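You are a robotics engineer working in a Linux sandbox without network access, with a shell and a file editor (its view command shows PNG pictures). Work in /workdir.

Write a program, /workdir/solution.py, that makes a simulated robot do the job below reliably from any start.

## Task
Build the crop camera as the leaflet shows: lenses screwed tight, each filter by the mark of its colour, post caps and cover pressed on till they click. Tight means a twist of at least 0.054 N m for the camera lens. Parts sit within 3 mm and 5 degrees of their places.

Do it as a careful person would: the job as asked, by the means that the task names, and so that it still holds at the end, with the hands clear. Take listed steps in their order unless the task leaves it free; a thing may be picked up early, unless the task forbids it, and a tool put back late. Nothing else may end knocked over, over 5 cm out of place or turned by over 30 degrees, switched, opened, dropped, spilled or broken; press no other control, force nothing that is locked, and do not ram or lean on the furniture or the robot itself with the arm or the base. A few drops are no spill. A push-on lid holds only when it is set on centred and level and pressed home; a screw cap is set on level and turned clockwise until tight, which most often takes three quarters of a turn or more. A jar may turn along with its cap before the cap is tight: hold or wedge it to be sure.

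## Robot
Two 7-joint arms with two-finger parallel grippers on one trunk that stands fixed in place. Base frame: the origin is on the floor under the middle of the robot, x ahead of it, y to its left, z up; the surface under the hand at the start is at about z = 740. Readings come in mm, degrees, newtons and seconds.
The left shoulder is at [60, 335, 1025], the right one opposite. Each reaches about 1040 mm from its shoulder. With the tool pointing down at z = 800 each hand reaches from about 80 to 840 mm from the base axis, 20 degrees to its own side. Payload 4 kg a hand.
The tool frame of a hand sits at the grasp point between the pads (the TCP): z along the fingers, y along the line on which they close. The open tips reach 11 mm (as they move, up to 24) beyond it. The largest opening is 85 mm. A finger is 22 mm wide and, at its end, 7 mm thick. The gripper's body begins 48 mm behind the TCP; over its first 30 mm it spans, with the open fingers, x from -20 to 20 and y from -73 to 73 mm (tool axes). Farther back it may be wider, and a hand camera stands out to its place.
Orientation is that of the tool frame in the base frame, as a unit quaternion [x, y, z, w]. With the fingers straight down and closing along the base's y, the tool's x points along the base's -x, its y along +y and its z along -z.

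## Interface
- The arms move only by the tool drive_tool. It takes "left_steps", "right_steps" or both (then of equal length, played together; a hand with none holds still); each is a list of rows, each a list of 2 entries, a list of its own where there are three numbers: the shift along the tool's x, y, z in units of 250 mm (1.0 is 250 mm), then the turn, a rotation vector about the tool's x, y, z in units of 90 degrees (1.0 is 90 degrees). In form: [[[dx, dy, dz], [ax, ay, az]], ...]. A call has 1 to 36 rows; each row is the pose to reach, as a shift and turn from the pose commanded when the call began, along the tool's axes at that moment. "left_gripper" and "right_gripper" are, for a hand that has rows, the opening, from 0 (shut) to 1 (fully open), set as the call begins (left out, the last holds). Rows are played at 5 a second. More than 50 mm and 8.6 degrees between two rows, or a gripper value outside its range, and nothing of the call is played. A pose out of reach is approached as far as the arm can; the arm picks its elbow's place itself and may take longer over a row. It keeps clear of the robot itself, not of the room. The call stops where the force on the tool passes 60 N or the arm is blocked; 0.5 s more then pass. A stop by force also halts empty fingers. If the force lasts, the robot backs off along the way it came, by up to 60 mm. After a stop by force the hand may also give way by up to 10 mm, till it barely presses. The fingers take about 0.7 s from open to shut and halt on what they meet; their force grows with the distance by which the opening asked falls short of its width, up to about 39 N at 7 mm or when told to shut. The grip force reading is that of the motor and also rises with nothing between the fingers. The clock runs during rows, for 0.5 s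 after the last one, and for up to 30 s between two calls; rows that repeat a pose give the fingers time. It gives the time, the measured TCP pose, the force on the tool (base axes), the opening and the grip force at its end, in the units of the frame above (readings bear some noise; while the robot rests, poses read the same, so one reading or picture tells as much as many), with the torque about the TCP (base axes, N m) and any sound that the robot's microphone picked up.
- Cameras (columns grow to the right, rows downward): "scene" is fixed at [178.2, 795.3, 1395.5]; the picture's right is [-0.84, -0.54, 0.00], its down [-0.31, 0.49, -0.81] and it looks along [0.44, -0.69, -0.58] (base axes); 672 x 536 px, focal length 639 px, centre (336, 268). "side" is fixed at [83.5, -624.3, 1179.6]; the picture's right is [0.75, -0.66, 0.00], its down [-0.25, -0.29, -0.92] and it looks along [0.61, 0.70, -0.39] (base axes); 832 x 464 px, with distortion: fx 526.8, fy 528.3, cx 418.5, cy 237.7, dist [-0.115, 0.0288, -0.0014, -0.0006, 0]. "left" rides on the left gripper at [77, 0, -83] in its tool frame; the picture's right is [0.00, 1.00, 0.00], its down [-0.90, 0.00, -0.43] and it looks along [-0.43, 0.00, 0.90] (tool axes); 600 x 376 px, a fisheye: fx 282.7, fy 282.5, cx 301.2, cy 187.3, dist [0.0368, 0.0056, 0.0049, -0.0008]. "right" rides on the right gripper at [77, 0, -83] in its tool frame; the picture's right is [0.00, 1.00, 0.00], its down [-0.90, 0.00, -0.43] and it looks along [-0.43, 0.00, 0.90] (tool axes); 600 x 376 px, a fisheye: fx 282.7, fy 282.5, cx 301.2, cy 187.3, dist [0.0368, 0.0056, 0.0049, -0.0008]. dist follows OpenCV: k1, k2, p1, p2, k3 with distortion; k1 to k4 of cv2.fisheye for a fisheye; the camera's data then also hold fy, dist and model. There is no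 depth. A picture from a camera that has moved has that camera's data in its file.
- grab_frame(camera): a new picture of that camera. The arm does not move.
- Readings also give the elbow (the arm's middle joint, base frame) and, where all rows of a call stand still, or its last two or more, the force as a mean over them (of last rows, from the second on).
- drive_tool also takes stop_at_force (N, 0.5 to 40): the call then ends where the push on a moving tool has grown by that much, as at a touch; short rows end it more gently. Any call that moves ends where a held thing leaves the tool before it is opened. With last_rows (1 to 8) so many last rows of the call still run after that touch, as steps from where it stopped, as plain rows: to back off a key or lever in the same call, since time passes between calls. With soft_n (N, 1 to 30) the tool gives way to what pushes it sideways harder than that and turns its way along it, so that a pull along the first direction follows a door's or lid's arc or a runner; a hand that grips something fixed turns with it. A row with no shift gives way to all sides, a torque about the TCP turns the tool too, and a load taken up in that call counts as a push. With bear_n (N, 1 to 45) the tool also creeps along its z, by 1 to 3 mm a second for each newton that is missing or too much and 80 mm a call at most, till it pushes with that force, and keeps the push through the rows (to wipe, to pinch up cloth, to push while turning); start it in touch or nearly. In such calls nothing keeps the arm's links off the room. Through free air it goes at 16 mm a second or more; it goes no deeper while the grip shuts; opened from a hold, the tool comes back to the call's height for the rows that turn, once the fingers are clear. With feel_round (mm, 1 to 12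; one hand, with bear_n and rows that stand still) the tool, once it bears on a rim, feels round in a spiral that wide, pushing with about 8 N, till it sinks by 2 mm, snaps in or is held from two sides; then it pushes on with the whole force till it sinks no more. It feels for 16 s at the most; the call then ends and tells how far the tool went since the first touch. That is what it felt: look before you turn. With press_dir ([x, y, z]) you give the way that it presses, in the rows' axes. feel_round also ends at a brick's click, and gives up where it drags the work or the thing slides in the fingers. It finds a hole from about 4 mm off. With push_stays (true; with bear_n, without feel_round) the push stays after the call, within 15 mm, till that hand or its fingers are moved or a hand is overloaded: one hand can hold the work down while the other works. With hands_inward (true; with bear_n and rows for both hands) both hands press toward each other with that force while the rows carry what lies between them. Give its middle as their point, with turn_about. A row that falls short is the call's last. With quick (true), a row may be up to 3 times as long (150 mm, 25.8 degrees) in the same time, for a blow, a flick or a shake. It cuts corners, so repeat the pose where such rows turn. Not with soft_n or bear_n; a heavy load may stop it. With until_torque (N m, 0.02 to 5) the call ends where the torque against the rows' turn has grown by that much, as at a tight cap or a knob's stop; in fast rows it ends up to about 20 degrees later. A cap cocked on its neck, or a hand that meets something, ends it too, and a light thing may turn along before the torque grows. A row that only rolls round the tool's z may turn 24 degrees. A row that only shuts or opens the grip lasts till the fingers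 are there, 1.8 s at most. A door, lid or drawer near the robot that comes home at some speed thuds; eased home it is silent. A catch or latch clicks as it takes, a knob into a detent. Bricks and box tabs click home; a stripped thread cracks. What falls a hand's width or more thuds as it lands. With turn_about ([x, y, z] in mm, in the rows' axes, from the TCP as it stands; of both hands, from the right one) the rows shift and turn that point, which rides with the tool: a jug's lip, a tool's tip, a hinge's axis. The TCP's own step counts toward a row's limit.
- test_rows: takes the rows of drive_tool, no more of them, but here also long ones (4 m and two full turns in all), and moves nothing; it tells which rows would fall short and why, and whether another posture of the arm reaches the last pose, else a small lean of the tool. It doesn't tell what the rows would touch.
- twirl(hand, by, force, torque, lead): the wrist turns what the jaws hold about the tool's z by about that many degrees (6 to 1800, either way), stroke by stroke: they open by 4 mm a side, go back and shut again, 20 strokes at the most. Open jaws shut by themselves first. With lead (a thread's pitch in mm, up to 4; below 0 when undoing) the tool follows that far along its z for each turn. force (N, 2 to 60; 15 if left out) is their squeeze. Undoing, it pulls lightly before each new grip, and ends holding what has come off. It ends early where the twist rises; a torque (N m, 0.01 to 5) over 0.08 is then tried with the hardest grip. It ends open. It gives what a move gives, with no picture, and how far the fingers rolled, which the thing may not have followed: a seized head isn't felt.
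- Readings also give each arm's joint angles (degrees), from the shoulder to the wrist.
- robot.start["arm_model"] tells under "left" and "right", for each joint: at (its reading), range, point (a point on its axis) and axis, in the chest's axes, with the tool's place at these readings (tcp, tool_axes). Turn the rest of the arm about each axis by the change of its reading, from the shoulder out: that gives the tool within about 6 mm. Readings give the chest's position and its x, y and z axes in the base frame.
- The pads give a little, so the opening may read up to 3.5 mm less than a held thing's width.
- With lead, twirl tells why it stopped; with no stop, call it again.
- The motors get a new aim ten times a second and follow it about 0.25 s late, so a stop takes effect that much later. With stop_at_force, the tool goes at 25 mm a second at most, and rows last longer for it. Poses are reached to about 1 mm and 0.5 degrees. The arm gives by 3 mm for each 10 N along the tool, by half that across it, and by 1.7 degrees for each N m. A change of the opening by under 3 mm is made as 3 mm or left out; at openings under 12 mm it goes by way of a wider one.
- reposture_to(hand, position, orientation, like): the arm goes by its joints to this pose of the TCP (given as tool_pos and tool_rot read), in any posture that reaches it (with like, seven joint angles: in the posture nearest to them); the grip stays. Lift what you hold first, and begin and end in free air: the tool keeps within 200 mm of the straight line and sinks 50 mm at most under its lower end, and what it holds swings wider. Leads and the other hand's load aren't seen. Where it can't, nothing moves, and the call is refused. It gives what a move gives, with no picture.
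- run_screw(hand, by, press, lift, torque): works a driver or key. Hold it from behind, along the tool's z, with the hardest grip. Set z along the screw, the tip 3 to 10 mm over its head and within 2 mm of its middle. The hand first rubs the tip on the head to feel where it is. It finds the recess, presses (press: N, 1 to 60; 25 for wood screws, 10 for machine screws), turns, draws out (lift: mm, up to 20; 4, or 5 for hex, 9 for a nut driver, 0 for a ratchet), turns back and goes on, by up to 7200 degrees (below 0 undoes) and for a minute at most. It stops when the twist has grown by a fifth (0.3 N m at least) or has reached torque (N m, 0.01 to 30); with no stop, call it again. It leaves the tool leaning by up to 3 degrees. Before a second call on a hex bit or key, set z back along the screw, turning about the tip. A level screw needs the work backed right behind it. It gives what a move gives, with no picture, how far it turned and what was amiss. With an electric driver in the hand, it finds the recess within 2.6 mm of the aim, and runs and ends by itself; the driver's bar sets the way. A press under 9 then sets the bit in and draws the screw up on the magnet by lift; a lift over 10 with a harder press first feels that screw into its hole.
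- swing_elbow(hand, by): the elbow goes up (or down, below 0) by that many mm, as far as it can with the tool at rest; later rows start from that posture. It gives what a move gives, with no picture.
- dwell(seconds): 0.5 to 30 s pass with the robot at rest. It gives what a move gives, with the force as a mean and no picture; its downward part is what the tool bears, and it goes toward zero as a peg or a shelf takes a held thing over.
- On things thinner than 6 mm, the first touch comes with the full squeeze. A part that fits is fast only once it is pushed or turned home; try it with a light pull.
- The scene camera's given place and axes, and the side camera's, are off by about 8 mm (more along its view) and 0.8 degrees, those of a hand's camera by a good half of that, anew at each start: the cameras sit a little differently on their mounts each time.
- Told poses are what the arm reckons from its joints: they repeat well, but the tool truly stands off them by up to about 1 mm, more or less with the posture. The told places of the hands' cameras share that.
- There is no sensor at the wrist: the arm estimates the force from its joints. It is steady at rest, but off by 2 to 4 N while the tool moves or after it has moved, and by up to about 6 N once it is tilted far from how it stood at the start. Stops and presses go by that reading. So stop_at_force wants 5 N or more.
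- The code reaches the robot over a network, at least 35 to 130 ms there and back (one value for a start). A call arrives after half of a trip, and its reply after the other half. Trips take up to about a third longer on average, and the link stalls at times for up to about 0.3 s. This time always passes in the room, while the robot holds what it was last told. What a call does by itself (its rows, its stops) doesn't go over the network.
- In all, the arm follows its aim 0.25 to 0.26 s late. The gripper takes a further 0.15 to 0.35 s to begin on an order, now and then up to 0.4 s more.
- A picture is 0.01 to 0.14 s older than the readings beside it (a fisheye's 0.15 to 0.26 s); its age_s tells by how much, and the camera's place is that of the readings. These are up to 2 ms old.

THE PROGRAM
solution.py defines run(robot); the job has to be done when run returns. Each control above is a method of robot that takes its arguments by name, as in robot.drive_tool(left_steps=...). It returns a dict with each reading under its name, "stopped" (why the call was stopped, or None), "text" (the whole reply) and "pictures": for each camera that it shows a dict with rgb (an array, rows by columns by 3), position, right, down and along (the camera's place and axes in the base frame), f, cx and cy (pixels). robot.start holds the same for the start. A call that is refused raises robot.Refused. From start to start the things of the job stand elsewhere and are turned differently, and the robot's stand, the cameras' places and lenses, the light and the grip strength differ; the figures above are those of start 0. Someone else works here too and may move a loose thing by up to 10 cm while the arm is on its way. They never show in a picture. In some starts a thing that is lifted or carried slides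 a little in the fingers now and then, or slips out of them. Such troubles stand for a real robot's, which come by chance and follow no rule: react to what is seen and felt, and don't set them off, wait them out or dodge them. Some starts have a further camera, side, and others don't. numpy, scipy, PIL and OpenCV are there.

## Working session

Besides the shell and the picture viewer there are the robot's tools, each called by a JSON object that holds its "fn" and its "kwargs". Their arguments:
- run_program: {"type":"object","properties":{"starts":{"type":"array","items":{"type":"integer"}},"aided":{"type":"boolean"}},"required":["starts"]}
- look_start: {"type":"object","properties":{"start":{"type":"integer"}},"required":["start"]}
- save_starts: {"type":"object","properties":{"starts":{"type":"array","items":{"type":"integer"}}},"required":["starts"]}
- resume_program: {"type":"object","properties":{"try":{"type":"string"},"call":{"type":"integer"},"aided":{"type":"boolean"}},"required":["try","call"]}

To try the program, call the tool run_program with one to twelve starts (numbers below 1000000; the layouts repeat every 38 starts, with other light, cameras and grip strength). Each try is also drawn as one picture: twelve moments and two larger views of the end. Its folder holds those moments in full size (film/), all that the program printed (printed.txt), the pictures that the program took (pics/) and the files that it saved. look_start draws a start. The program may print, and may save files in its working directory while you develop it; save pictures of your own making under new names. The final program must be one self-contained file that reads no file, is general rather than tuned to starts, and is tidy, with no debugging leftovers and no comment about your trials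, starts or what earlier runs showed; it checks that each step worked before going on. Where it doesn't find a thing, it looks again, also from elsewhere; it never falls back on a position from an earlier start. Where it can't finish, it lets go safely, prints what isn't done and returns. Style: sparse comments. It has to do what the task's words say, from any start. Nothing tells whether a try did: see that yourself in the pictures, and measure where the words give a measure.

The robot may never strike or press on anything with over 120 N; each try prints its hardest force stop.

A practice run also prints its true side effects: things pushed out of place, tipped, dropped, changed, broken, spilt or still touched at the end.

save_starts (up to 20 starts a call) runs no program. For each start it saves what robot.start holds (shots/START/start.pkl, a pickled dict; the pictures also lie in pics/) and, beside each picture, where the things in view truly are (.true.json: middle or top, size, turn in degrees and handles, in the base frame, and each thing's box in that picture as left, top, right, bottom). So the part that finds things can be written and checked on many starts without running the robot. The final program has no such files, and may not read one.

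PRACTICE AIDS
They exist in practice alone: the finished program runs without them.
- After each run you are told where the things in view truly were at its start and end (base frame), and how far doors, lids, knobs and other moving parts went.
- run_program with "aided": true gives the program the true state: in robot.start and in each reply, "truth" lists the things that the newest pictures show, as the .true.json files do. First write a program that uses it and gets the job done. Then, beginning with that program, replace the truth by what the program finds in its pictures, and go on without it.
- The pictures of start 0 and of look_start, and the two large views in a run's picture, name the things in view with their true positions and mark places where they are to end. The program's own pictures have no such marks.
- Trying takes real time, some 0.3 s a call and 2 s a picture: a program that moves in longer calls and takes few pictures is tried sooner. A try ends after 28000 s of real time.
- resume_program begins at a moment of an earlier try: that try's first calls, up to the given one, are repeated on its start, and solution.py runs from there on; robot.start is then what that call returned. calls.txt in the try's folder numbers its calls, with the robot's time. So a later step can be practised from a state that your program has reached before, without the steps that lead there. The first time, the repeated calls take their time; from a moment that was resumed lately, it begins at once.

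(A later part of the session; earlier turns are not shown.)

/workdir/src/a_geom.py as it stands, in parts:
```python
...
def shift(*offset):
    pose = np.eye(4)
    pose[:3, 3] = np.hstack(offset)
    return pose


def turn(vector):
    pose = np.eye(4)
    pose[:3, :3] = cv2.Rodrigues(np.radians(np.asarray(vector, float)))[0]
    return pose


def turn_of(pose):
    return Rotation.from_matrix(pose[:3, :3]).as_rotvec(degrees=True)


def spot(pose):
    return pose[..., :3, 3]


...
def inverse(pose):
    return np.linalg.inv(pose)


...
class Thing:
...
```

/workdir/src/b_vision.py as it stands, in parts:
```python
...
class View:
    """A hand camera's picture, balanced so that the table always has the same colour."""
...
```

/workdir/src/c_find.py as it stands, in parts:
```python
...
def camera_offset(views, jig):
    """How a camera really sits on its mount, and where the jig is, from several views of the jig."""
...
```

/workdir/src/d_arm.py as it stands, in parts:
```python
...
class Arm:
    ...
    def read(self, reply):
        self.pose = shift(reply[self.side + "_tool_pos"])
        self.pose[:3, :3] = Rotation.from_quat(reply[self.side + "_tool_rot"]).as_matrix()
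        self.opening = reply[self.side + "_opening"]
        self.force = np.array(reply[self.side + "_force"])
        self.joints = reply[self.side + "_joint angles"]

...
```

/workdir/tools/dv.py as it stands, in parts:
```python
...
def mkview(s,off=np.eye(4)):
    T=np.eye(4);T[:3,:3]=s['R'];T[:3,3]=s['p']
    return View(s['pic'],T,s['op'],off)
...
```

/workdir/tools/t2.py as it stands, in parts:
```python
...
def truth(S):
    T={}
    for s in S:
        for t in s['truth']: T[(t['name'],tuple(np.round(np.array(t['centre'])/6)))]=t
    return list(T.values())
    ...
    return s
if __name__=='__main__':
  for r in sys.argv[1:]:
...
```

```bash
cd /workdir && for r in 010 011 012; do echo == $r; cut -c1-260 runs/${r}_start0/log.txt | head -60; done; cat exp/e4.py
```

```text
== 010
#1 r  p 610.3,93.2,810.1 e 0.0,0.0,0.0 F -0.4,0.0,-0.6 T -0.05,0.02,0.12 op 24.4 0.1  
#2 r  p 609.6,93.7,823.5 e -0.7,0.5,-0.5 F 0.9,0.2,1.3 T -0.13,0.02,0.16 op 24.4 0.1  
#3 r roll -60 got 54.0 t176.1 p 609.2,93.0,823.2 e -1.1,-0.2,-0.8 F 1.0,0.0,-0.5 T -0.03,0.15,0.22 op 24.4 0.1  
#4 r  p 609.6,93.1,810.6 e -0.7,-0.1,-0.4 F 0.3,0.5,-0.4 T -0.01,0.23,0.39 op 24.4 0.0  
#5 r  p 609.7,93.0,810.6 e -0.6,-0.2,-0.4 F 1.0,-0.2,-0.5 T -0.01,0.22,0.42 op 17.7 17.8  
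#6 r roll 255 got -225.9 t183.0 p 609.9,93.0,809.9 e -0.4,-0.2,-0.4 F -0.7,-0.5,-0.1 T -0.10,-0.08,0.17 op 17.7 17.7  
#7 r  p 609.9,93.0,810.0 e -0.4,-0.2,-0.3 F -0.6,-0.1,-0.1 T -0.10,-0.10,0.17 op 22.8 0.0  
#8 r  p 609.5,92.8,820.0 e -0.8,-0.4,-0.3 F -0.6,-0.8,0.9 T -0.06,-0.03,0.24 op 22.8 0.1  
#9 r roll -255 got 226.0 t189.8 p 610.1,93.7,820.2 e -0.2,0.5,-0.1 F 0.3,-1.0,-1.0 T 0.04,-0.05,0.25 op 22.8 0.1  
#10 r  p 609.4,93.1,810.7 e -0.9,-0.1,0.4 F 0.0,-1.0,0.5 T 0.08,0.04,0.22 op 22.8 0.1  
#11 r  p 609.5,92.9,810.0 e -0.8,-0.3,-0.3 F 0.7,-0.4,-0.8 T -0.05,0.13,0.20 op 17.9 16.5  
#12 r roll 255 got -226.3 t196.7 p 610.0,92.9,809.2 e -0.3,-0.3,-0.4 F 1.0,-0.4,-0.7 T 0.00,0.06,0.12 op 17.9 17.2  
#13 r  p 610.1,92.9,809.2 e -0.2,-0.3,-0.4 F 1.1,-0.1,-0.8 T 0.01,0.07,0.13 op 22.8 0.1  
#14 r  p 609.6,93.0,818.9 e -0.7,-0.2,-0.7 F 0.1,-0.6,-0.6 T -0.01,0.09,0.16 op 22.8 0.1  
#15 r roll -255 got 229.9 t204.1 p 610.3,92.9,819.2 e 0.0,-0.3,-0.4 F 0.4,-0.7,0.8 T -0.01,0.21,0.08 op 22.8 0.1  
#16 r  p 609.4,93.0,809.5 e -0.9,-0.2,-0.1 F 0.0,-0.2,0.1 T -0.08,-0.08,0.23 op 22.8 0.1  
#17 r  p 609.5,92.8,809.6 e -0.8,-0.4,-0.0 F -0.1,-0.5,0.4 T -0.08,-0.06,0.25 op 17.7 16.9  
#18 r roll 255 got -230.2 t211.0 p 609.7,92.9,808.6 e -0.6,-0.3,-0.3 F -0.5,-0.7,-0.4 T -0.10,-0.12,0.27 op 17.7 18.0  
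#19 r  p 609.7,93.1,808.7 e -0.6,-0.1,-0.2 F -0.6,-0.2,-0.5 T -0.09,-0.11,0.28 op 22.8 0.0  
#20 r  p 610.0,93.2,818.3 e -0.3,-0.0,-0.6 F 1.0,0.5,-0.1 T -0.17,0.26,0.04 op 22.8 0.0  
#21 r roll -255 got 229.0 t217.8 p 610.4,92.7,818.7 e 0.1,-0.5,-0.2 F 2.1,-0.3,-0.5 T -0.12,0.37,0.22 op 22.8 0.0  
#22 r  p 609.5,92.9,808.0 e -0.8,-0.3,-0.9 F 0.1,0.6,-1.2 T -0.17,0.11,0.19 op 22.8 0.0  
#23 r  p 609.6,92.8,808.3 e -0.7,-0.4,-0.6 F 0.3,0.8,-1.0 T -0.26,0.12,0.22 op 17.7 17.5  
#24 r roll 255 got -227.9 t224.8 p 609.6,93.3,807.6 e -0.7,0.1,-0.6 F 0.9,0.3,-0.3 T -0.09,0.25,0.06 op 17.7 17.0  
#25 r  p 609.6,93.3,807.7 e -0.7,0.1,-0.5 F 0.7,0.3,-0.3 T -0.08,0.26,0.06 op 22.8 0.1  
#26 r  p 609.9,92.4,818.3 e -0.4,-0.8,0.1 F 0.8,-1.1,-0.1 T 0.08,0.16,0.24 op 22.8 0.2  
#27 r roll -255 got 227.4 t231.6 p 610.6,93.1,818.0 e 0.3,-0.1,-0.2 F 0.8,-1.1,-0.2 T 0.05,0.23,0.17 op 22.8 0.0  
#28 r  p 609.9,92.7,808.4 e -0.4,-0.5,0.2 F -1.0,-0.4,0.3 T 0.01,0.05,0.28 op 22.8 0.3  
   look 0 tw [([610.0, 93.0, 782.0], -30.0, 0, [771.0, 794.0])]
#30 r twirl p 609.6,92.8,808.5 e -0.7,-0.4,0.3 F 0.6,0.9,-1.1 T -0.22,0.07,0.27 op 26.5 0.1 STOP ['fingers rolled: 42.0', 'strokes: 2', 'stopped: the twist at the wrist rose to the torque asked for']
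   look 1 tw 0.07 [([610.0, 93.0, 782.0], -82.0, 0, [771.0, 794.0])]
  q7 89.2 245.8
#32 r twirl p 609.8,92.7,808.4 e 0.2,-0.1,-0.1 F -0.6,0.4,-0.2 T -0.18,0.08,0.33 op 26.5 0.1 STOP ['fingers rolled: 2.0', 'strokes: 2', 'stopped: the twist at the wrist rose to the torque asked for']
   look 2 tw 0.07 [([610.0, 92.0, 782.0], -87.0, 0, [771.0, 794.0])]
  q7 85.9 257.8
#34 r twirl p 610.0,92.3,808.5 e 0.2,-0.4,0.1 F 0.2,0.2,0.0 T -0.33,0.03,0.12 op 27.1 0.2 STOP ['fingers rolled: 2.0', 'strokes: 2', 'stopped: the twist at the wrist rose to the torque asked for']
   look 3 tw 0.08 [([610.0, 92.0, 782.0], -88.0, 0, [771.0, 794.0])]
  q7 81.2 269.4
#36 r twirl p 609.4,93.2,808.6 e -0.6,0.9,0.1 F -0.5,0.8,-0.4 T -0.36,0.00,0.21 op 26.5 0.1 STOP ['fingers rolled: 3.0', 'strokes: 2', 'stopped: the twist at the wrist rose to the torque asked for']
   look 4 tw 0.12 [([610.0, 93.0, 782.0], -88.0, 0, [771.0, 794.0])]
  q7 73.7 280.9
#38 r twirl p 609.7,93.2,808.8 e 0.3,0.0,0.2 F 0.8,-1.0,-0.1 T 0.05,-0.08,0.28 op 26.5 0.1 STOP ['fingers rolled: 2.0', 'strokes: 2', 'stopped: the twist at the wrist rose to the torque asked for']
   look 5 tw 0.17 [([610.0, 93.0, 782.0], -88.0, 0, [771.0, 794.0])]
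  q7 66.8 292.8
#40 r twirl p 610.0,92.6,808.8 e 0.3,-0.6,0.0 F -0.3,-0.4,-0.2 T -0.14,0.03,0.27 op 27.1 0.0 STOP ['fingers rolled: 11.0', 'strokes: 2', 'stopped: the twist at the wrist rose to the torque asked for']
   look 6 tw 0.25 [([610.0, 93.0, 782.0], -88.0, 0, [771.0, 794.0])]
  q7 47.4 305.0
#42 r twirl p 608.6,93.5,808.7 e -1.4,0.9,-0.1 F -0.5,-1.0,-1.1 T 0.03,0.02,0.15 op 26.5 0.0  ['fingers rolled: 90.0', 'strokes: 2']
   look 7 tw 0.35 [([609.0, 94.0, 782.0], -91.0, 0, [771.0, 794.0])]
  q7 -34.8 314.4
#44 r twirl p 609.2,94.4,808.7 e 0.6,0.9,0.0 F 1.3,1.1,-0.8 T -0.20,0.15,0.13 op 26.5 0.1  ['fingers rolled: 90.0', 'strokes: 2']
   look 8 tw 0.5 [([609.0, 93.0, 782.0], -91.0, 0, [771.0, 794.0])]
  q7 -118.5 322.7
== 011
#1 r  p 610.3,93.2,810.1 e 0.0,0.0,0.0 F -0.4,0.0,-0.6 T -0.05,0.02,0.12 op 24.4 0.1  
#2 r  p 609.5,93.0,849.5 e -0.8,-0.2,-0.5 F 1.0,0.1,0.5 T 0.00,0.08,0.23 op 24.4 0.1  
g [-5.74  0.   19.89]
#3 r  p 538.2,-65.7,837.9 e -0.7,-0.1,0.6 F 0.0,0.0,-0.4 T -0.13,-0.08,0.23 op 32.4 0.1  
#4 r  p 538.1,-65.7,766.8 e -0.8,-0.1,-0.5 F 1.4,-1.6,0.5 T 0.07,0.18,0.34 op 32.4 0.0  
   look 0 pre [([534.0, -74.0, 749.0], -120.0, 90, [740.0, 758.0])]
#6 r  p 538.1,-65.7,767.0 e -0.8,-0.1,-0.3 F 1.4,-1.7,0.7 T 0.10,0.19,0.34 op 17.9 39.1  
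#7 r  p 537.7,-66.0,856.7 e -1.2,-0.4,-0.6 F 1.3,-0.8,-1.2 T 0.05,0.16,0.07 op 17.9 38.8  
   look 1 lifted [([533.0, -74.0, 839.0], 21.0, 90, [830.0, 848.0])]
#9 r  p 553.2,123.6,864.6 e -0.2,0.3,-0.6 F 2.1,-1.7,0.4 T -0.10,0.32,0.20 op 17.9 39.5  
[ 51.4  42.4   6.2  88.   18.4  22.8 -38.2]
#10 r  p 593.5,122.9,834.3 e 0.1,-0.4,-0.9 F 1.0,-1.0,1.9 T -0.18,0.19,0.60 op 17.9 38.2  
[ 88.1  81.1  55.9 110.6 -20.7 -47.4 -53.3]
#11 r  p 593.5,124.5,805.9 e 0.1,1.2,0.7 F 2.4,-2.2,1.7 T -0.41,0.45,0.66 op 17.9 38.9  
   look 2 over [([610.0, 132.0, 797.0], -155.0, 0, [785.0, 808.0])]
#13 r  p 593.6,122.5,805.2 e 0.2,0.2,-0.0 F 1.0,-1.1,0.6 T -0.38,0.25,0.43 op 17.9 38.9  
   look 3 over [([610.0, 130.0, 796.0], -155.0, 0, [784.0, 807.0])]
#15 r lower p 593.4,122.4,794.5 e -0.0,0.1,5.3 F 2.4,-2.5,2.5 T -0.06,0.43,0.86 op 17.9 39.1 STOP ['stopped in row 21 (right hand): force']
   look 4 down [([610.0, 130.0, 785.0], -155.0, 0, [774.0, 797.0])]
#17 r  p 593.4,122.4,794.5 e 0.0,0.0,0.0 F 2.7,-1.8,1.7 T -0.06,0.42,0.83 op 24.4 0.0  
   look 5 rel [([610.0, 130.0, 785.0], -155.0, 0, [774.0, 797.0])]
#19 r  p 592.9,122.2,834.6 e -0.5,-0.2,0.1 F 2.1,-2.7,1.0 T -0.11,0.13,0.58 op 24.4 0.1  
   look 6 up [([610.0, 130.0, 785.0], -155.0, 0, [774.0, 797.0])]
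#21 r  p 500.1,50.7,881.5 e 0.1,0.7,1.5 F 1.2,-0.7,-0.1 T 0.00,0.14,0.30 op 24.4 0.1  
#22 r  p 467.8,-49.1,829.9 e -0.2,0.9,-0.1 F 0.9,-1.1,0.4 T 0.06,0.19,0.28 op 42.3 0.1  
#23 r  p 467.6,-50.2,766.4 e -0.4,-0.2,0.9 F 0.4,-0.8,0.8 T -0.07,0.00,0.06 op 42.3 0.0  
   look 7 pre [([468.0, -50.0, 746.0], -84.0, 0, [740.0, 752.0])]
#25 r  p 467.5,-50.2,766.3 e -0.5,-0.2,0.8 F 0.4,-0.8,0.7 T -0.06,-0.01,0.08 op 24.8 38.8  
#26 r  p 467.5,-49.0,840.9 e -0.5,1.0,0.9 F 1.0,0.0,-0.7 T -0.05,0.03,0.20 op 24.8 38.9  
#27 r  p 610.2,93.0,839.6 e 0.2,0.0,-0.4 F -0.7,0.1,-0.7 T -0.21,-0.14,0.16 op 24.8 38.8  
#28 r  p 610.1,92.6,827.6 e 0.1,-0.4,-0.4 F 0.5,0.4,-0.4 T -0.14,0.08,0.28 op 24.8 39.1  
   look 8 over [([610.0, 93.0, 807.0], -84.0, 0, [801.0, 813.0])]
#30 r  p 610.1,92.7,827.8 e 0.1,-0.3,-0.2 F 0.5,0.4,-0.4 T -0.14,0.08,0.27 op 24.8 39.0  
#31 r lower p 610.2,92.4,822.3 e 0.2,-0.6,18.3 F 1.0,0.2,1.2 T -0.07,0.16,0.32 op 24.8 38.8 STOP ['stopped in row 14 (right hand): force']
   look 9 down [([610.0, 93.0, 802.0], -84.0, 0, [796.0, 808.0])]
#33 r press p 610.2,92.7,822.2 e 0.0,0.3,2.4 F 1.1,-0.2,2.8 T -0.10,0.21,0.33 op 24.8 39.0  
#34 r press p 610.3,92.6,822.0 e 0.1,0.2,4.7 F -0.1,-1.3,6.7 T -0.15,0.27,0.33 op 24.8 38.6  
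#35 r press p 610.1,93.0,814.6 e -0.1,0.6,-0.2 F 2.3,0.3,1.7 T -0.05,0.32,0.16 op 24.8 38.7  
#36 r press p 610.4,93.2,814.2 e 0.2,0.8,1.9 F 0.9,-1.1,4.4 T 0.07,0.25,0.17 op 24.8 38.9  
#37 r press p 610.5,93.2,814.2 e 0.3,0.8,4.4 F 0.0,-1.9,7.0 T 0.06,0.27,0.17 op 24.8 38.8  
#38 r press p 610.6,93.3,813.9 e 0.4,0.9,6.6 F -1.4,-3.1,10.9 T 0.06,0.34,0.17 op 24.8 38.8  
#39 r press p 610.6,93.2,813.9 e 0.4,0.8,9.1 F -0.1,-2.2,12.5 T 0.07,0.35,0.18 op 24.8 39.5  
   look 10 pressed [([611.0, 94.0, 794.0], -84.0, 0, [788.0, 800.0])]
#41 r  p 610.5,93.4,814.0 e -0.1,0.2,0.1 F 1.9,-1.3,2.4 T 0.01,0.14,0.10 op 24.8 38.8  
#42 r pull p 610.4,93.3,816.5 e -0.2,0.1,-0.4 F 0.8,0.3,-0.1 T -0.18,0.08,0.03 op 24.8 38.2  
   look 11 pulled [([610.0, 94.0, 796.0], -83.0, 0, [790.0, 802.0])]
#44 r  p 610.6,93.5,813.7 e 0.0,0.3,2.8 F -1.4,-1.1,3.4 T -0.16,0.06,0.01 op 24.8 39.5  
#45 r  p 610.6,93.5,813.7 e 0.0,0.3,2.8 F -0.2,0.1,-0.6 T -0.17,0.02,0.01 op 34.0 0.1  
#46 r  p 610.1,93.7,860.5 e -0.5,0.5,-0.4 F 0.7,-1.3,-0.3 T 0.09,0.22,0.12 op 33.6 0.0  
   look 12 placed [([611.0, 94.0, 794.0], -83.0, 0, [788.0, 800.0])]
== 012
#1 r  p 610.3,93.2,810.1 e 0.0,0.0,0.0 F -0.4,0.0,-0.6 T -0.05,0.02,0.12 op 24.4 0.1  
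#2 r  p 609.7,93.2,859.8 e -0.6,0.0,-0.2 F 0.7,-0.1,-0.2 T 0.07,0.07,0.27 op 24.4 0.1  
#3 r  p 738.6,-173.2,879.8 e -1.4,-0.2,-0.2 F 0.2,0.6,0.7 T -0.17,0.20,0.38 op 85.1 0.1  
#4 r  p 832.2,-176.5,847.4 e -1.4,-0.7,0.1 F 1.3,-1.6,0.5 T 0.06,0.10,0.40 op 85.1 0.0  
#5 r  p 832.4,-176.8,778.4 e -1.2,-1.0,1.1 F 0.7,0.0,0.2 T -0.16,0.17,0.29 op 85.1 0.0  
   look 0 pre [([836.0, -173.0, 762.0], 107.0, 0, [740.0, 783.0])]
[ -2.5  75.3 -34.1  33.6  20.2  59.1  94.2]
#7 r  p 832.5,-176.7,784.2 e -1.1,-0.9,0.9 F 1.4,-0.3,0.1 T -0.07,0.15,0.20 op 59.1 38.3  
   look 1 grip [([836.0, -173.0, 762.0], 106.0, 2, [740.0, 785.0])]
#9 r  p 802.0,-176.6,874.1 e -1.6,-0.8,0.8 F 0.7,0.2,0.8 T -0.21,0.21,0.08 op 58.9 36.5  
   look 2 lifted [([806.0, -172.0, 852.0], 106.0, 3, [830.0, 875.0])]
#11 r  p 609.0,147.9,854.6 e -1.0,-0.0,-0.2 F 0.3,-0.4,0.4 T -0.17,0.14,0.28 op 58.9 36.7  
   look 3 over [([607.0, 151.0, 832.0], 92.0, 15, [804.0, 860.0])]
[ 30.2  65.9 -27.   35.6  16.4  73.2  45.9]
#13 r  p 612.6,146.8,842.9 e -0.4,-0.1,0.1 F 1.3,0.4,-0.4 T -0.41,0.20,0.22 op 58.9 36.1  
   look 4 over [([610.0, 150.0, 820.0], 91.0, 15, [792.0, 848.0])]
#15 r lower p 613.3,146.7,825.9 e 0.3,-0.2,38.1 F -0.2,-0.6,0.9 T -0.18,-0.01,0.29 op 58.9 36.0 STOP ['stopped in row 12 (right hand): force']
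   look 5 down [([611.0, 150.0, 803.0], 91.0, 15, [776.0, 831.0])]
#17 r press p 613.0,146.7,825.9 e -0.3,0.0,2.5 F 0.5,-1.1,3.2 T -0.18,0.11,0.37 op 58.9 36.4  
#18 r press p 613.1,147.0,825.8 e -0.2,0.3,4.9 F 0.9,-0.7,5.8 T -0.19,0.06,0.39 op 58.9 36.6  
#19 r press p 613.1,147.1,825.7 e -0.2,0.4,7.3 F 0.0,-1.4,8.5 T -0.25,0.06,0.38 op 58.9 35.9  
#20 r press p 612.8,146.6,816.4 e -0.5,-0.1,0.5 F 0.0,0.9,-0.4 T -0.32,-0.13,0.10 op 54.1 38.3  
   look 6 pressed [([613.0, 149.0, 799.0], 88.0, 0, [778.0, 821.0])]
#22 r  p 612.7,146.6,816.0 e -0.1,0.0,-0.4 F 0.0,0.9,-0.4 T -0.32,-0.12,0.09 op 54.1 37.5  
#23 r  p 612.0,146.5,816.3 e -0.8,-0.1,-0.1 F 1.6,0.5,-1.2 T -0.16,0.08,0.22 op 75.2 0.2  
#24 r  p 612.3,146.4,866.8 e -0.5,-0.2,0.4 F -0.6,-0.8,0.1 T -0.05,0.01,0.26 op 75.2 0.1  
#25 r  p 612.3,146.5,866.6 e -0.5,-0.1,0.2 F -0.2,-0.1,0.2 T -0.16,0.04,0.26 op 0.0 20.0  
   look 7 placed [([610.0, 148.0, 781.0], 91.0, 1, [758.0, 803.0])]
#27 r  p 609.2,144.5,830.1 e -0.8,-0.5,0.1 F 1.2,-1.5,-0.3 T 0.08,0.25,0.25 op 0.0 20.4  
#28 r lower p 609.4,145.2,826.8 e -0.6,0.2,11.8 F 1.7,-0.3,0.1 T 0.05,0.30,0.36 op 0.0 20.9 STOP ['stopped in row 8 (right hand): force']
#29 r press p 609.5,145.5,826.6 e 0.1,0.3,2.3 F 1.4,0.2,3.5 T 0.03,0.21,0.33 op 0.0 28.2  
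#30 r press p 609.7,145.7,826.5 e 0.3,0.5,4.7 F 0.2,-0.8,6.3 T -0.01,0.24,0.33 op 0.0 28.6  
#31 r press p 610.2,145.8,826.3 e 0.8,0.6,7.0 F 0.4,-0.8,8.2 T -0.03,0.23,0.36 op 0.0 28.6  
#32 r press p 610.3,145.9,826.2 e 0.9,0.7,9.4 F -1.1,-2.1,11.9 T -0.09,0.27,0.36 op 0.0 29.1  
#33 r press p 610.4,146.0,826.1 e 1.0,0.8,11.8 F -1.9,-2.9,14.2 T -0.10,0.29,0.34 op 0.0 29.3  
#34 r press p 610.4,146.1,826.0 e 1.0,0.9,14.2 F -2.9,-3.6,16.6 T -0.14,0.31,0.34 op 0.0 29.3  
#35 r press p 609.9,145.8,825.0 e 0.5,0.6,15.7 F -3.4,-4.3,18.2 T -0.26,0.39,0.27 op 0.0 29.0  ['heard: snap']
   look 8 pressed [([610.0, 150.0, 779.0], 90.0, 0, [757.0, 800.0])]
#37 r  p 579.8,99.5,900.2 e -0.2,-0.5,0.2 F 0.9,0.2,0.5 T -0.17,0.18,0.27 op 0.0 20.2  
   look 9 end [([610.0, 149.0, 779.0], 90.0, 0, [757.0, 800.0])]
def run(robot):
    L,R=Arm(robot,'left'),Arm(robot,'right')
    try:
        R.go(grip=24,hold=3)
        R.go([610.3,93.2,824],hold=1); R.roll(-60)
        R.go([610.3,93.2,811],hold=1)
        for k in range(4):
            R.go(grip=15.5)
            r=R.roll(255,dz=0.7)
            R.go(grip=23); R.go(R.cp+[0,0,10]); R.roll(-255); R.go(R.cp-[0,0,10])
        R.look('tw','lens')
        for tq in(0.07,0.07,0.08,0.12,0.17,0.25,0.35,0.5):
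            r=R.call('twirl',hand='right',by=90,force=15,torque=tq,lead=1); t=R.look('tw %g'%tq,'lens')
            log('  q7',R.q[6],r['time'])
    finally: dump(L,R)
```

```bash
cd /workdir && cat tools/truths.py && python3 - <<'E'
import json,glob,collections
for s in range(38):
    T={}
    for f in glob.glob(f'shots/{s}/pics/*.true.json'):
        d=json.load(open(f))
        d=d if isinstance(d,list) else d.get('things',d)
        for t in d: T[(t['name'],tuple(t['centre']))]=t
    out=[]
    for t in T.values():
        n=t['name']
        if 'leaflet' in n: continue
        if 'back' in n: out.insert(0,'J%d,%d,%d'%(t['centre'][0],t['centre'][1],t['yaw']));continue
        if 'cover' in n: out.append('COV(%d,%d y%d t%d)'%(*t['centre'][:2],t['yaw'],t['tilt']));continue
        if (t['tilt'] not in (0,90)) or t['foot_top_z'][0] not in (740,743) or (t['tilt']==90 and 'camera lens' not in n):
            out.append('%s t%d %d-%d'%(n.split()[-1],t['tilt'],*t['foot_top_z']))
    print(s,len(T),'; '.join(out))
E
```

```text
import json,glob,pickle
for s in range(38):
    T={}
    for c in ['scene','left','right','side']:
        try: d=json.load(open(f'shots/{s}/pics/000_{c}.true.json'))
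        except: continue
        for t in d['things']: T[(t['name'],tuple(t['centre']))]=t
    st=pickle.load(open(f'shots/{s}/start.pkl','rb'))
    print('==',s,list(st['pictures']),st['left_tool_pos'],st['right_tool_pos'],st['chest position'])
    by={}
    for k in sorted(T):
        t=T[k]; by.setdefault(t['name'],[]).append('%d,%d,%d y%d t%d'%(*t['centre'],t['yaw'],t['tilt']))
    for n,v in by.items(): print('   ',n,T[[k for k in T if k[0]==n][0]]['size'],' | '.join(v))
0 14 J610,150,-90; mount t5 740-763; lens t103 738-764; COV(836,-173 y107 t0)
1 14 J660,-50,-90; board t5 740-764; COV(788,-213 y-84 t0)
2 14 J610,0,-90; mount t0 752-762; lens t90 737-761; COV(747,-329 y-71 t0)
3 14 J710,50,-90; board t5 740-768; mount t29 740-761; COV(782,-237 y-96 t0)
4 14 J660,-50,-90; COV(900,-358 y-3 t0)
5 14 J660,100,-90; mount t6 744-769; COV(881,-154 y56 t0)
6 14 J660,100,-90; COV(783,-129 y-111 t0)
7 14 J710,100,-90; board t10 740-765; mount t5 740-766; COV(783,-139 y-82 t0)
8 15 J660,100,-90; mount t5 744-769; COV(804,-80 y113 t0)
9 14 J610,0,-90; mount t1 740-754; COV(770,-317 y131 t0)
10 14 J660,0,-90; board t10 740-768; mount t2 740-755; lens t90 736-761; COV(803,-211 y-83 t0)
11 14 J710,-50,-90; board t2 740-758; mount t5 740-764; lens t105 740-763; COV(840,-409 y-92 t0)
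12 14 J710,100,-90; board t5 740-767; mount t5 744-769; COV(865,-134 y-104 t0)
13 15 J610,150,-90; mount t11 743-764; lens t90 738-759; lens t90 737-761; COV(807,-165 y78 t0)
14 14 J710,50,-90; mount t9 740-769; lens t90 736-761; COV(836,-324 y86 t0)
15 14 J660,50,-90; board t2 740-757; lens t90 737-761; COV(833,-254 y116 t0)
16 15 J610,150,-90; board t4 744-769; COV(721,-80 y-77 t0)
17 15 J610,-50,-90; mount t3 740-757; lens t90 737-762; COV(698,-238 y-87 t0)
18 14 J660,50,-90; board t4 744-769; COV(849,-216 y-56 t0)
19 14 J660,0,-90; board t4 744-769; COV(825,-304 y-64 t0)
20 15 J610,0,-90; board t3 744-766; COV(749,-341 y92 t0)
21 14 J610,0,-90; board t21 740-766; COV(775,-292 y107 t0)
22 14 J610,150,-90; board t0 744-755; COV(785,-118 y73 t0)
23 15 J610,100,-90; board t4 744-768; mount t8 740-774; COV(879,-90 y24 t0)
24 14 J660,0,-90; board t20 740-765; COV(798,-191 y-92 t0)
25 14 J660,0,-90; board t1 740-756; mount t39 740-764; COV(781,-314 y-59 t0)
26 15 J610,100,-90; COV(707,-247 y87 t0)
27 14 J610,50,-90; COV(719,-236 y73 t0)
28 14 J610,50,-90; board t5 740-766; lens t90 738-760; lens t90 738-760; COV(773,-241 y103 t0)
29 14 J660,100,-90; COV(775,-196 y-107 t0)
30 14 J610,50,-90; board t4 744-768; mount t7 740-774; lens t90 738-759; COV(817,-195 y-80 t0)
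31 14 J660,-50,-90; board t0 744-755; COV(896,-304 y-116 t0)
32 14 J710,0,-90; mount t21 744-763; lens t90 737-761; COV(824,-109 y-71 t0)
33 14 J710,0,-90; board t5 744-770; COV(911,-234 y159 t0)
34 14 J610,100,-90; board t4 740-765; COV(777,-169 y-138 t0)
35 14 J710,0,-90; board t2 740-757; mount t21 740-759; lens t90 738-759; COV(816,-266 y-76 t0)
36 14 J610,100,-90; board t24 740-769; mount t2 740-758; COV(715,-144 y91 t0)
37 14 J710,-50,-90; board t2 740-757; mount t4 740-764; COV(884,-274 y-124 t0)
```

```bash
cd /workdir && python3 - <<'E'
exec(open('tools/dv.py').read())
for r in range(38,44):
    S=pickle.load(open(f'runs/013_start{r}/shots.pkl','rb'))
    for s in (S[0],S[-1]):
        v=mkview(s);m=inverse(v.tool)@v.told
        print(r,s['hand'],spot(m),turn_of(inverse(CAMERA)@m),s['pic']['f'],s['pic']['rgb'].shape)
print(S[0]['truth'][0]); print(S[0]['pic'].keys())
E
python3 - <<'E'
import pickle
for s in (0,5,9,17):
    d=pickle.load(open(f'/workdir/shots/{s}/start.pkl','rb'))
    print(d['left_tool_pos'],d['right_tool_pos'],d['chest position'],d['chest axes'],list(d['pictures']))
print(d.keys())
for j in d['arm_model']['left']['joints'] if 'joints' in d['arm_model']['left'] else [d['arm_model']['left']]: print(j)
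E
```

```text
38 left [ 77.15   0.22 -82.55] [-0.02 -0.02  0.02] 282.7 (376, 600, 3)
38 right [ 76.59   0.89 -84.67] [-0.01  0.   -0.09] 282.7 (376, 600, 3)
39 left [ 76.77   0.43 -82.37] [-0.02  0.07 -0.04] 282.7 (376, 600, 3)
39 right [ 76.32  -0.24 -84.89] [ 0.05 -0.03  0.09] 282.7 (376, 600, 3)
40 left [ 76.98   0.12 -82.95] [0.14 0.01 0.14] 282.7 (376, 600, 3)
40 right [ 75.77   0.41 -84.82] [ 0.09 -0.15  0.07] 282.7 (376, 600, 3)
41 left [ 76.7    0.07 -82.5 ] [-0.14  0.03 -0.03] 282.7 (376, 600, 3)
41 right [ 76.21  -0.46 -84.13] [-0.16 -0.    0.  ] 282.7 (376, 600, 3)
42 left [ 76.87  -0.21 -82.36] [ 0.03  0.02 -0.03] 282.7 (376, 600, 3)
42 right [ 77.99   0.48 -84.21] [ 0.11 -0.02 -0.05] 282.7 (376, 600, 3)
43 left [ 76.89   0.48 -82.13] [-0.08 -0.03  0.02] 282.7 (376, 600, 3)
43 right [ 76.13   0.37 -84.56] [-0.01  0.17  0.  ] 282.7 (376, 600, 3)
{'name': 'four-sensor board', 'centre': [418.0, 247.0, 745.0], 'size': [188.0, 44.0, 11.0], 'yaw': 89.0, 'tilt': 0, 'foot_top_z': [740.0, 751.0]}
dict_keys(['position', 'right', 'down', 'along', 'f', 'cx', 'cy', 'fy', 'dist', 'model', 'age_s', 'rgb'])
[425.9, 173.6, 1062.9] [494.5, -225.8, 1059.1] [-0.0, 0.0, 1024.9] [[1.0, -0.0004, 0.0], [0.0004, 1.0, 0.0], [0.0, 0.0, 1.0]] ['scene', 'right', 'left', 'side']
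[432.9, 154.5, 1077.7] [507.0, -195.9, 1032.6] [-0.1, 0.0, 1024.8] [[1.0, -0.0004, 0.0], [0.0004, 1.0, 0.0], [0.0, 0.0, 1.0]] ['scene', 'right', 'left', 'side']
[375.9, 14.8, 1025.5] [502.3, -432.4, 1001.1] [0.1, 0.1, 1024.7] [[1.0, -0.0004, 0.0], [0.0004, 1.0, 0.0], [0.0, 0.0, 1.0]] ['scene', 'right', 'left', 'side']
[535.8, 90.5, 992.6] [532.8, -490.7, 986.6] [-0.0, 0.0, 1024.9] [[1.0, -0.0004, 0.0], [0.0004, 1.0, 0.0], [0.0, 0.0, 1.0]] ['scene', 'right', 'left', 'side']
dict_keys(['stopped', 'text', 'time', 'left_tool_pos', 'left_tool_rot', 'left_force', 'left_torque', 'left_opening', 'left_finger_force', 'left_joint angles', 'left_elbow', 'right_tool_pos', 'right_tool_rot', 'right_force', 'right_torque', 'right_opening', 'right_finger_force', 'right_joint angles', 'right_elbow', 'chest position', 'chest axes', 'pictures', 'arm_model'])
{'at': [10.55, 36.09, -30.07, 70.54, 17.58, 77.79, 140.55], 'range': [[-175.0, 175.0], [-126.0, 126.0], [-175.0, 175.0], [2.0, 145.0], [-175.0, 175.0], [-117.0, 117.0], [-175.0, 175.0]], 'point': [[60.0, 330.0, -128.4], [61.0, 335.3, 0.0], [184.0, 318.9, 170.0], [302.3, 291.2, 341.9], [456.0, 156.8, 299.7], [535.9, 90.9, 277.3], [535.8, 90.7, 109.8]], 'axis': [[0.0, 0.0, -1.0], [0.1831, 0.9831, 0.0], [0.5792, -0.1079, 0.808], [0.5565, 0.7766, -0.2952], [0.7547, -0.6211, -0.2114], [0.6355, 0.7721, 0.0], [0.0001, 0.0, -1.0]], 'slides': [False, False, False, False, False, False, False], 'tcp': [535.8, 90.7, -32.2], 'tool_axes': [[-1.0, 0.0001, -0.0001], [0.0001, 1.0, 0.0], [0.0001, 0.0, -1.0]]}
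```

```bash
cd /workdir && python3 - <<'E'
exec(open('tools/dv.py').read())
for r in ('013_start38','006_start0'):
    S=pickle.load(open(f'runs/{r}/shots.pkl','rb'))
    for s in S:
        v=mkview(s);m=inverse(v.tool)@v.told
        print(r,s['hand'],s['tag'],s['op'],spot(m),turn_of(inverse(CAMERA)@m))
for s in (0,5,9):
    d=pickle.load(open(f'/workdir/shots/{s}/start.pkl','rb'))
    for h in ('left','right'):
        T=shift(d[h+'_tool_pos']);T[:3,:3]=Rotation.from_quat(d[h+'_tool_rot']).as_matrix()
        v=View(d['pictures'][h],T,85,np.eye(4));m=inverse(v.tool)@v.told;print(s,h,spot(m),turn_of(inverse(CAMERA)@m))
print(d['pictures']['left']['right'],d['pictures']['left']['position'])
E
head -20 runs/013_start38/log.txt | cut -c1-200
```

```text
013_start38 left survey 85.3 [ 77.15   0.22 -82.55] [-0.02 -0.02  0.02]
013_start38 left survey 85.3 [ 76.42   0.14 -82.68] [ 0.09 -0.08 -0.08]
013_start38 left survey 85.3 [ 76.35   0.1  -82.72] [ 0.09 -0.08  0.03]
013_start38 left jig 85.3 [ 76.88  -0.31 -82.82] [0.01 0.08 0.14]
013_start38 left jig 50.3 [ 76.26  -0.09 -83.01] [ 0.13  0.03 -0.05]
013_start38 left jig 20.4 [ 76.98   0.3  -82.5 ] [-0.   -0.05 -0.08]
013_start38 right survey 85.3 [ 76.44   0.59 -84.65] [-0.06 -0.02  0.03]
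013_start38 right survey 85.3 [ 77.53   0.97 -83.96] [ 0.01 -0.02 -0.05]
013_start38 right survey 85.3 [ 78.43  -0.3  -84.01] [ 0.06 -0.03 -0.06]
013_start38 right jig 85.3 [ 76.44  -1.17 -84.74] [ 0.02 -0.08  0.  ]
013_start38 right jig 50.3 [ 78.5   -0.6  -83.76] [0.06 0.04 0.01]
013_start38 right jig 20.4 [ 76.59   0.89 -84.67] [-0.01  0.   -0.09]
006_start0 left over 26.0 [ 77.09   0.4  -82.38] [0.   0.05 0.05]
006_start0 left over 26.0 [ 77.09   0.54 -82.38] [ 0.01 -0.13  0.  ]
006_start0 left down 26.0 [ 77.27  -0.28 -82.38] [-0.01  0.01  0.06]
006_start0 left placed 34.5 [ 76.93  -0.1  -82.68] [ 0.06 -0.01 -0.  ]
006_start0 left over 14.7 [ 77.3    0.05 -82.6 ] [ 0.07 -0.02  0.02]
006_start0 left down 14.7 [ 77.26  -0.25 -82.45] [-0.03 -0.03  0.05]
006_start0 left pressed 14.7 [ 76.91  -0.29 -82.76] [ 0.02  0.06 -0.01]
006_start0 left placed 26.5 [ 76.93  -0.44 -82.75] [ 0.03 -0.01  0.01]
006_start0 left over 14.7 [ 77.18   0.5  -82.71] [ 0.03 -0.07  0.07]
006_start0 left down 14.7 [ 77.18   0.3  -82.51] [ 0.02 -0.03  0.06]
006_start0 left pressed 14.7 [ 76.8    0.37 -82.4 ] [ 0.03 -0.03 -0.  ]
006_start0 left placed 26.0 [ 77.3    0.39 -82.1 ] [0.03 0.05 0.12]
006_start0 right pre 36.3 [ 77.4    0.68 -84.7 ] [ 0.01 -0.02  0.07]
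006_start0 right lifted 17.9 [ 78.12   0.7  -84.19] [-0.05 -0.07  0.05]
006_start0 right over 17.9 [ 77.62   0.7  -84.09] [-0.07 -0.06  0.03]
006_start0 right over 17.9 [ 77.72   0.7  -84.19] [-0.06 -0.06  0.03]
006_start0 right down 17.9 [ 77.92   0.8  -84.29] [-0.07 -0.09  0.04]
0 left [ 77.2   -0.35 -82.7 ] [ 0.02  0.04 -0.  ]
0 right [ 76.1    0.95 -84.5 ] [-0.01 -0.01 -0.  ]
5 left [ 76.54  -0.05 -82.55] [ 0.02  0.07 -0.07]
5 right [ 77.7    0.04 -84.1 ] [-0.02  0.05 -0.06]
9 left [ 76.9    0.23 -82.7 ] [-0.07  0.01  0.06]
9 right [ 75.57  -0.17 -84.35] [-0.11 -0.07  0.01]
[ 0.  1. -0.] [ 299.    15.2 1108.2]
#1 l  p 533.8,229.9,955.3 e -0.2,-0.1,-0.4 F 1.0,-0.2,-1.1 T 0.11,0.21,0.03 op 85.3 0.0  
#3 l  p 599.6,353.2,959.7 e -0.4,0.3,-0.2 F 0.4,-1.1,-0.8 T 0.23,-0.09,0.11 op 85.3 0.0  
#5 l  p 676.0,260.2,955.7 e -0.0,0.2,0.0 F -0.7,-1.2,0.2 T 0.16,-0.07,0.16 op 85.3 0.0  
#7 l  p 379.6,450.1,1000.4 e -0.4,0.1,0.4 F -0.4,-1.2,0.2 T 0.25,-0.11,0.11 op 85.3 0.1  
#8 r  p 533.3,-229.2,955.4 e -0.7,0.8,-0.3 F -1.5,-0.9,0.8 T 0.07,-0.33,0.14 op 85.3 0.1  
#10 r  p 600.3,-352.8,959.8 e 0.3,0.1,-0.1 F -1.4,-1.3,1.9 T 0.03,-0.39,0.00 op 85.3 0.0  
#12 r  p 675.7,-259.0,955.6 e -0.3,1.0,-0.1 F -1.6,-2.1,2.0 T 0.24,-0.18,0.14 op 85.3 0.0  
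#14 r  p 379.5,-449.7,1000.4 e -0.5,0.3,0.4 F -1.4,-0.5,-0.1 T 0.07,-0.35,0.09 op 85.3 0.1  
#15 l  p 609.8,108.6,882.9 e -0.2,0.0,-1.0 F -0.5,-0.9,-0.8 T 0.12,-0.08,-0.05 op 85.3 0.0  
[ 44.8  54.2  43.6  61.7 -25.2  77.6 -98.3]
#17 l  p 595.2,150.1,821.5 e -0.1,0.1,0.3 F -0.6,-1.3,-0.6 T 0.25,0.01,0.12 op 50.3 0.0  
[ 35.2  38.4  16.7 106.9  -1.8  12.7 -22.6]
#19 l  p 645.0,185.7,879.3 e 0.0,0.7,-0.3 F -0.6,-1.3,-1.4 T 0.15,-0.19,0.07 op 20.4 0.0  
[ -5.   56.1 -41.4  59.2  29.5  76.7 105.2]
#21 l  p 379.6,449.6,1000.1 e -0.4,-0.4,0.1 F 0.4,-1.2,0.2 T 0.37,0.10,0.07 op 20.4 0.1  
#22 r  p 534.6,125.7,883.7 e -0.4,0.4,-0.2 F -1.0,-0.9,0.0 T 0.18,-0.19,0.08 op 85.3 0.1  
[  55.2   67.    41.4   28.   -29.6   97.3 -126.6]
#24 r  p 594.4,150.4,821.7 e -0.9,0.4,0.5 F -0.4,-1.6,1.5 T 0.16,-0.04,0.08 op 50.3 0.1  
[ 63.7  59.2  31.8  63.2 -11.2  44.9 -43.4]
#26 r  p 610.7,86.0,879.6 e -0.5,0.7,-0.0 F -1.2,-2.3,-1.0 T 0.35,-0.23,0.03 op 20.4 0.0  
```

```bash
cd /workdir && cat > tools/t3.py <<'E'
exec(open('tools/t2.py').read().split("if __name__")[0])
for r in range(38,44):
    S=pickle.load(open(f'runs/013_start{r}/shots.pkl','rb'));T=truth(S)
    J=[t for t in T if 'back' in t['name']][0]['centre']
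    jig=Thing(JIG,shift(J[0],J[1],749)@turn(Z*-90))
    for h in('left','right'):
        V=[mkview(s) for s in S if s['hand']==h]
        b=np.array([spot(v.told@inverse(CAMERA))-spot(v.tool) for v in V])
        off,j=camera_offset(V,jig)
        print(r,h,'bias',b.mean(0),b.std(0),'jig err',(j.position-jig.position)[:2],'off',spot(CAMERA@off)-spot(CAMERA),turn_of(off))
print(repr(S[0]['pic']['right']),S[0]['pic']['position'], list(S[0]['pic']['along']))
E
python3 tools/t3.py
```

```text
38 left bias [-0.25  0.11 -0.42] [0.13 0.13 0.12] jig err [-0.03  0.08] off [-0.52  0.94 -1.3 ] [ 0.14 -0.01 -0.04]
38 right bias [1.14 0.46 1.4 ] [0.11 0.2  0.19] jig err [1.85 0.49] off [-0.92  1.5   3.83] [ 0.13 -0.25 -0.06]
39 left bias [-0.    0.46 -0.47] [0.15 0.2  0.3 ] jig err [-0.32 -0.25] off [ 0.8   7.28 -1.38] [-0.12  0.05  0.24]
39 right bias [ 0.13 -1.    1.35] [0.13 0.23 0.2 ] jig err [ 0.02 -1.11] off [-2.39 -3.81  4.52] [ 0.1  -0.24  0.22]
40 left bias [-0.18  0.33 -0.42] [0.09 0.16 0.25] jig err [-1.12 -1.17] off [  6.75  -0.13 -11.09] [0.23 0.48 0.01]
40 right bias [ 0.65 -0.72  1.2 ] [0.14 0.15 0.21] jig err [ 1.06 -1.87] off [ 2.36  2.04 -5.92] [ 0.12  0.1  -0.15]
41 left bias [ 0.24  0.23 -0.42] [0.1  0.19 0.14] jig err [ 0.4  -0.69] off [-2.38  0.81 -0.03] [ 0.03 -0.26 -0.19]
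41 right bias [ 0.18 -1.31  1.13] [0.19 0.13 0.11] jig err [ 1.12 -2.01] off [ 3.81 -1.48  4.52] [ 0.11 -0.15 -0.22]
42 left bias [-0.21 -0.3  -0.46] [0.06 0.16 0.13] jig err [-0.07 -0.51] off [ 0.55  3.62 -3.2 ] [-0.05 -0.42  0.1 ]
42 right bias [-0.38  1.14  1.27] [0.12 0.13 0.12] jig err [-0.61  2.38] off [-0.32 -3.61 -3.76] [-0.19 -0.29  0.25]
43 left bias [-0.15  0.33 -0.57] [0.19 0.17 0.16] jig err [ 0.18 -0.19] off [-0.32 -0.18 -6.65] [-0.36  0.06  0.17]
43 right bias [1.17 0.02 1.39] [0.08 0.16 0.13] jig err [2.05 0.28] off [-5.53  2.25  6.1 ] [ 0.15  0.45 -0.21]
array([0., 1., 0.]) [ 489.8  230.4 1059.5] [np.float64(0.0966), np.float64(0.0034), np.float64(-0.9953)]
```

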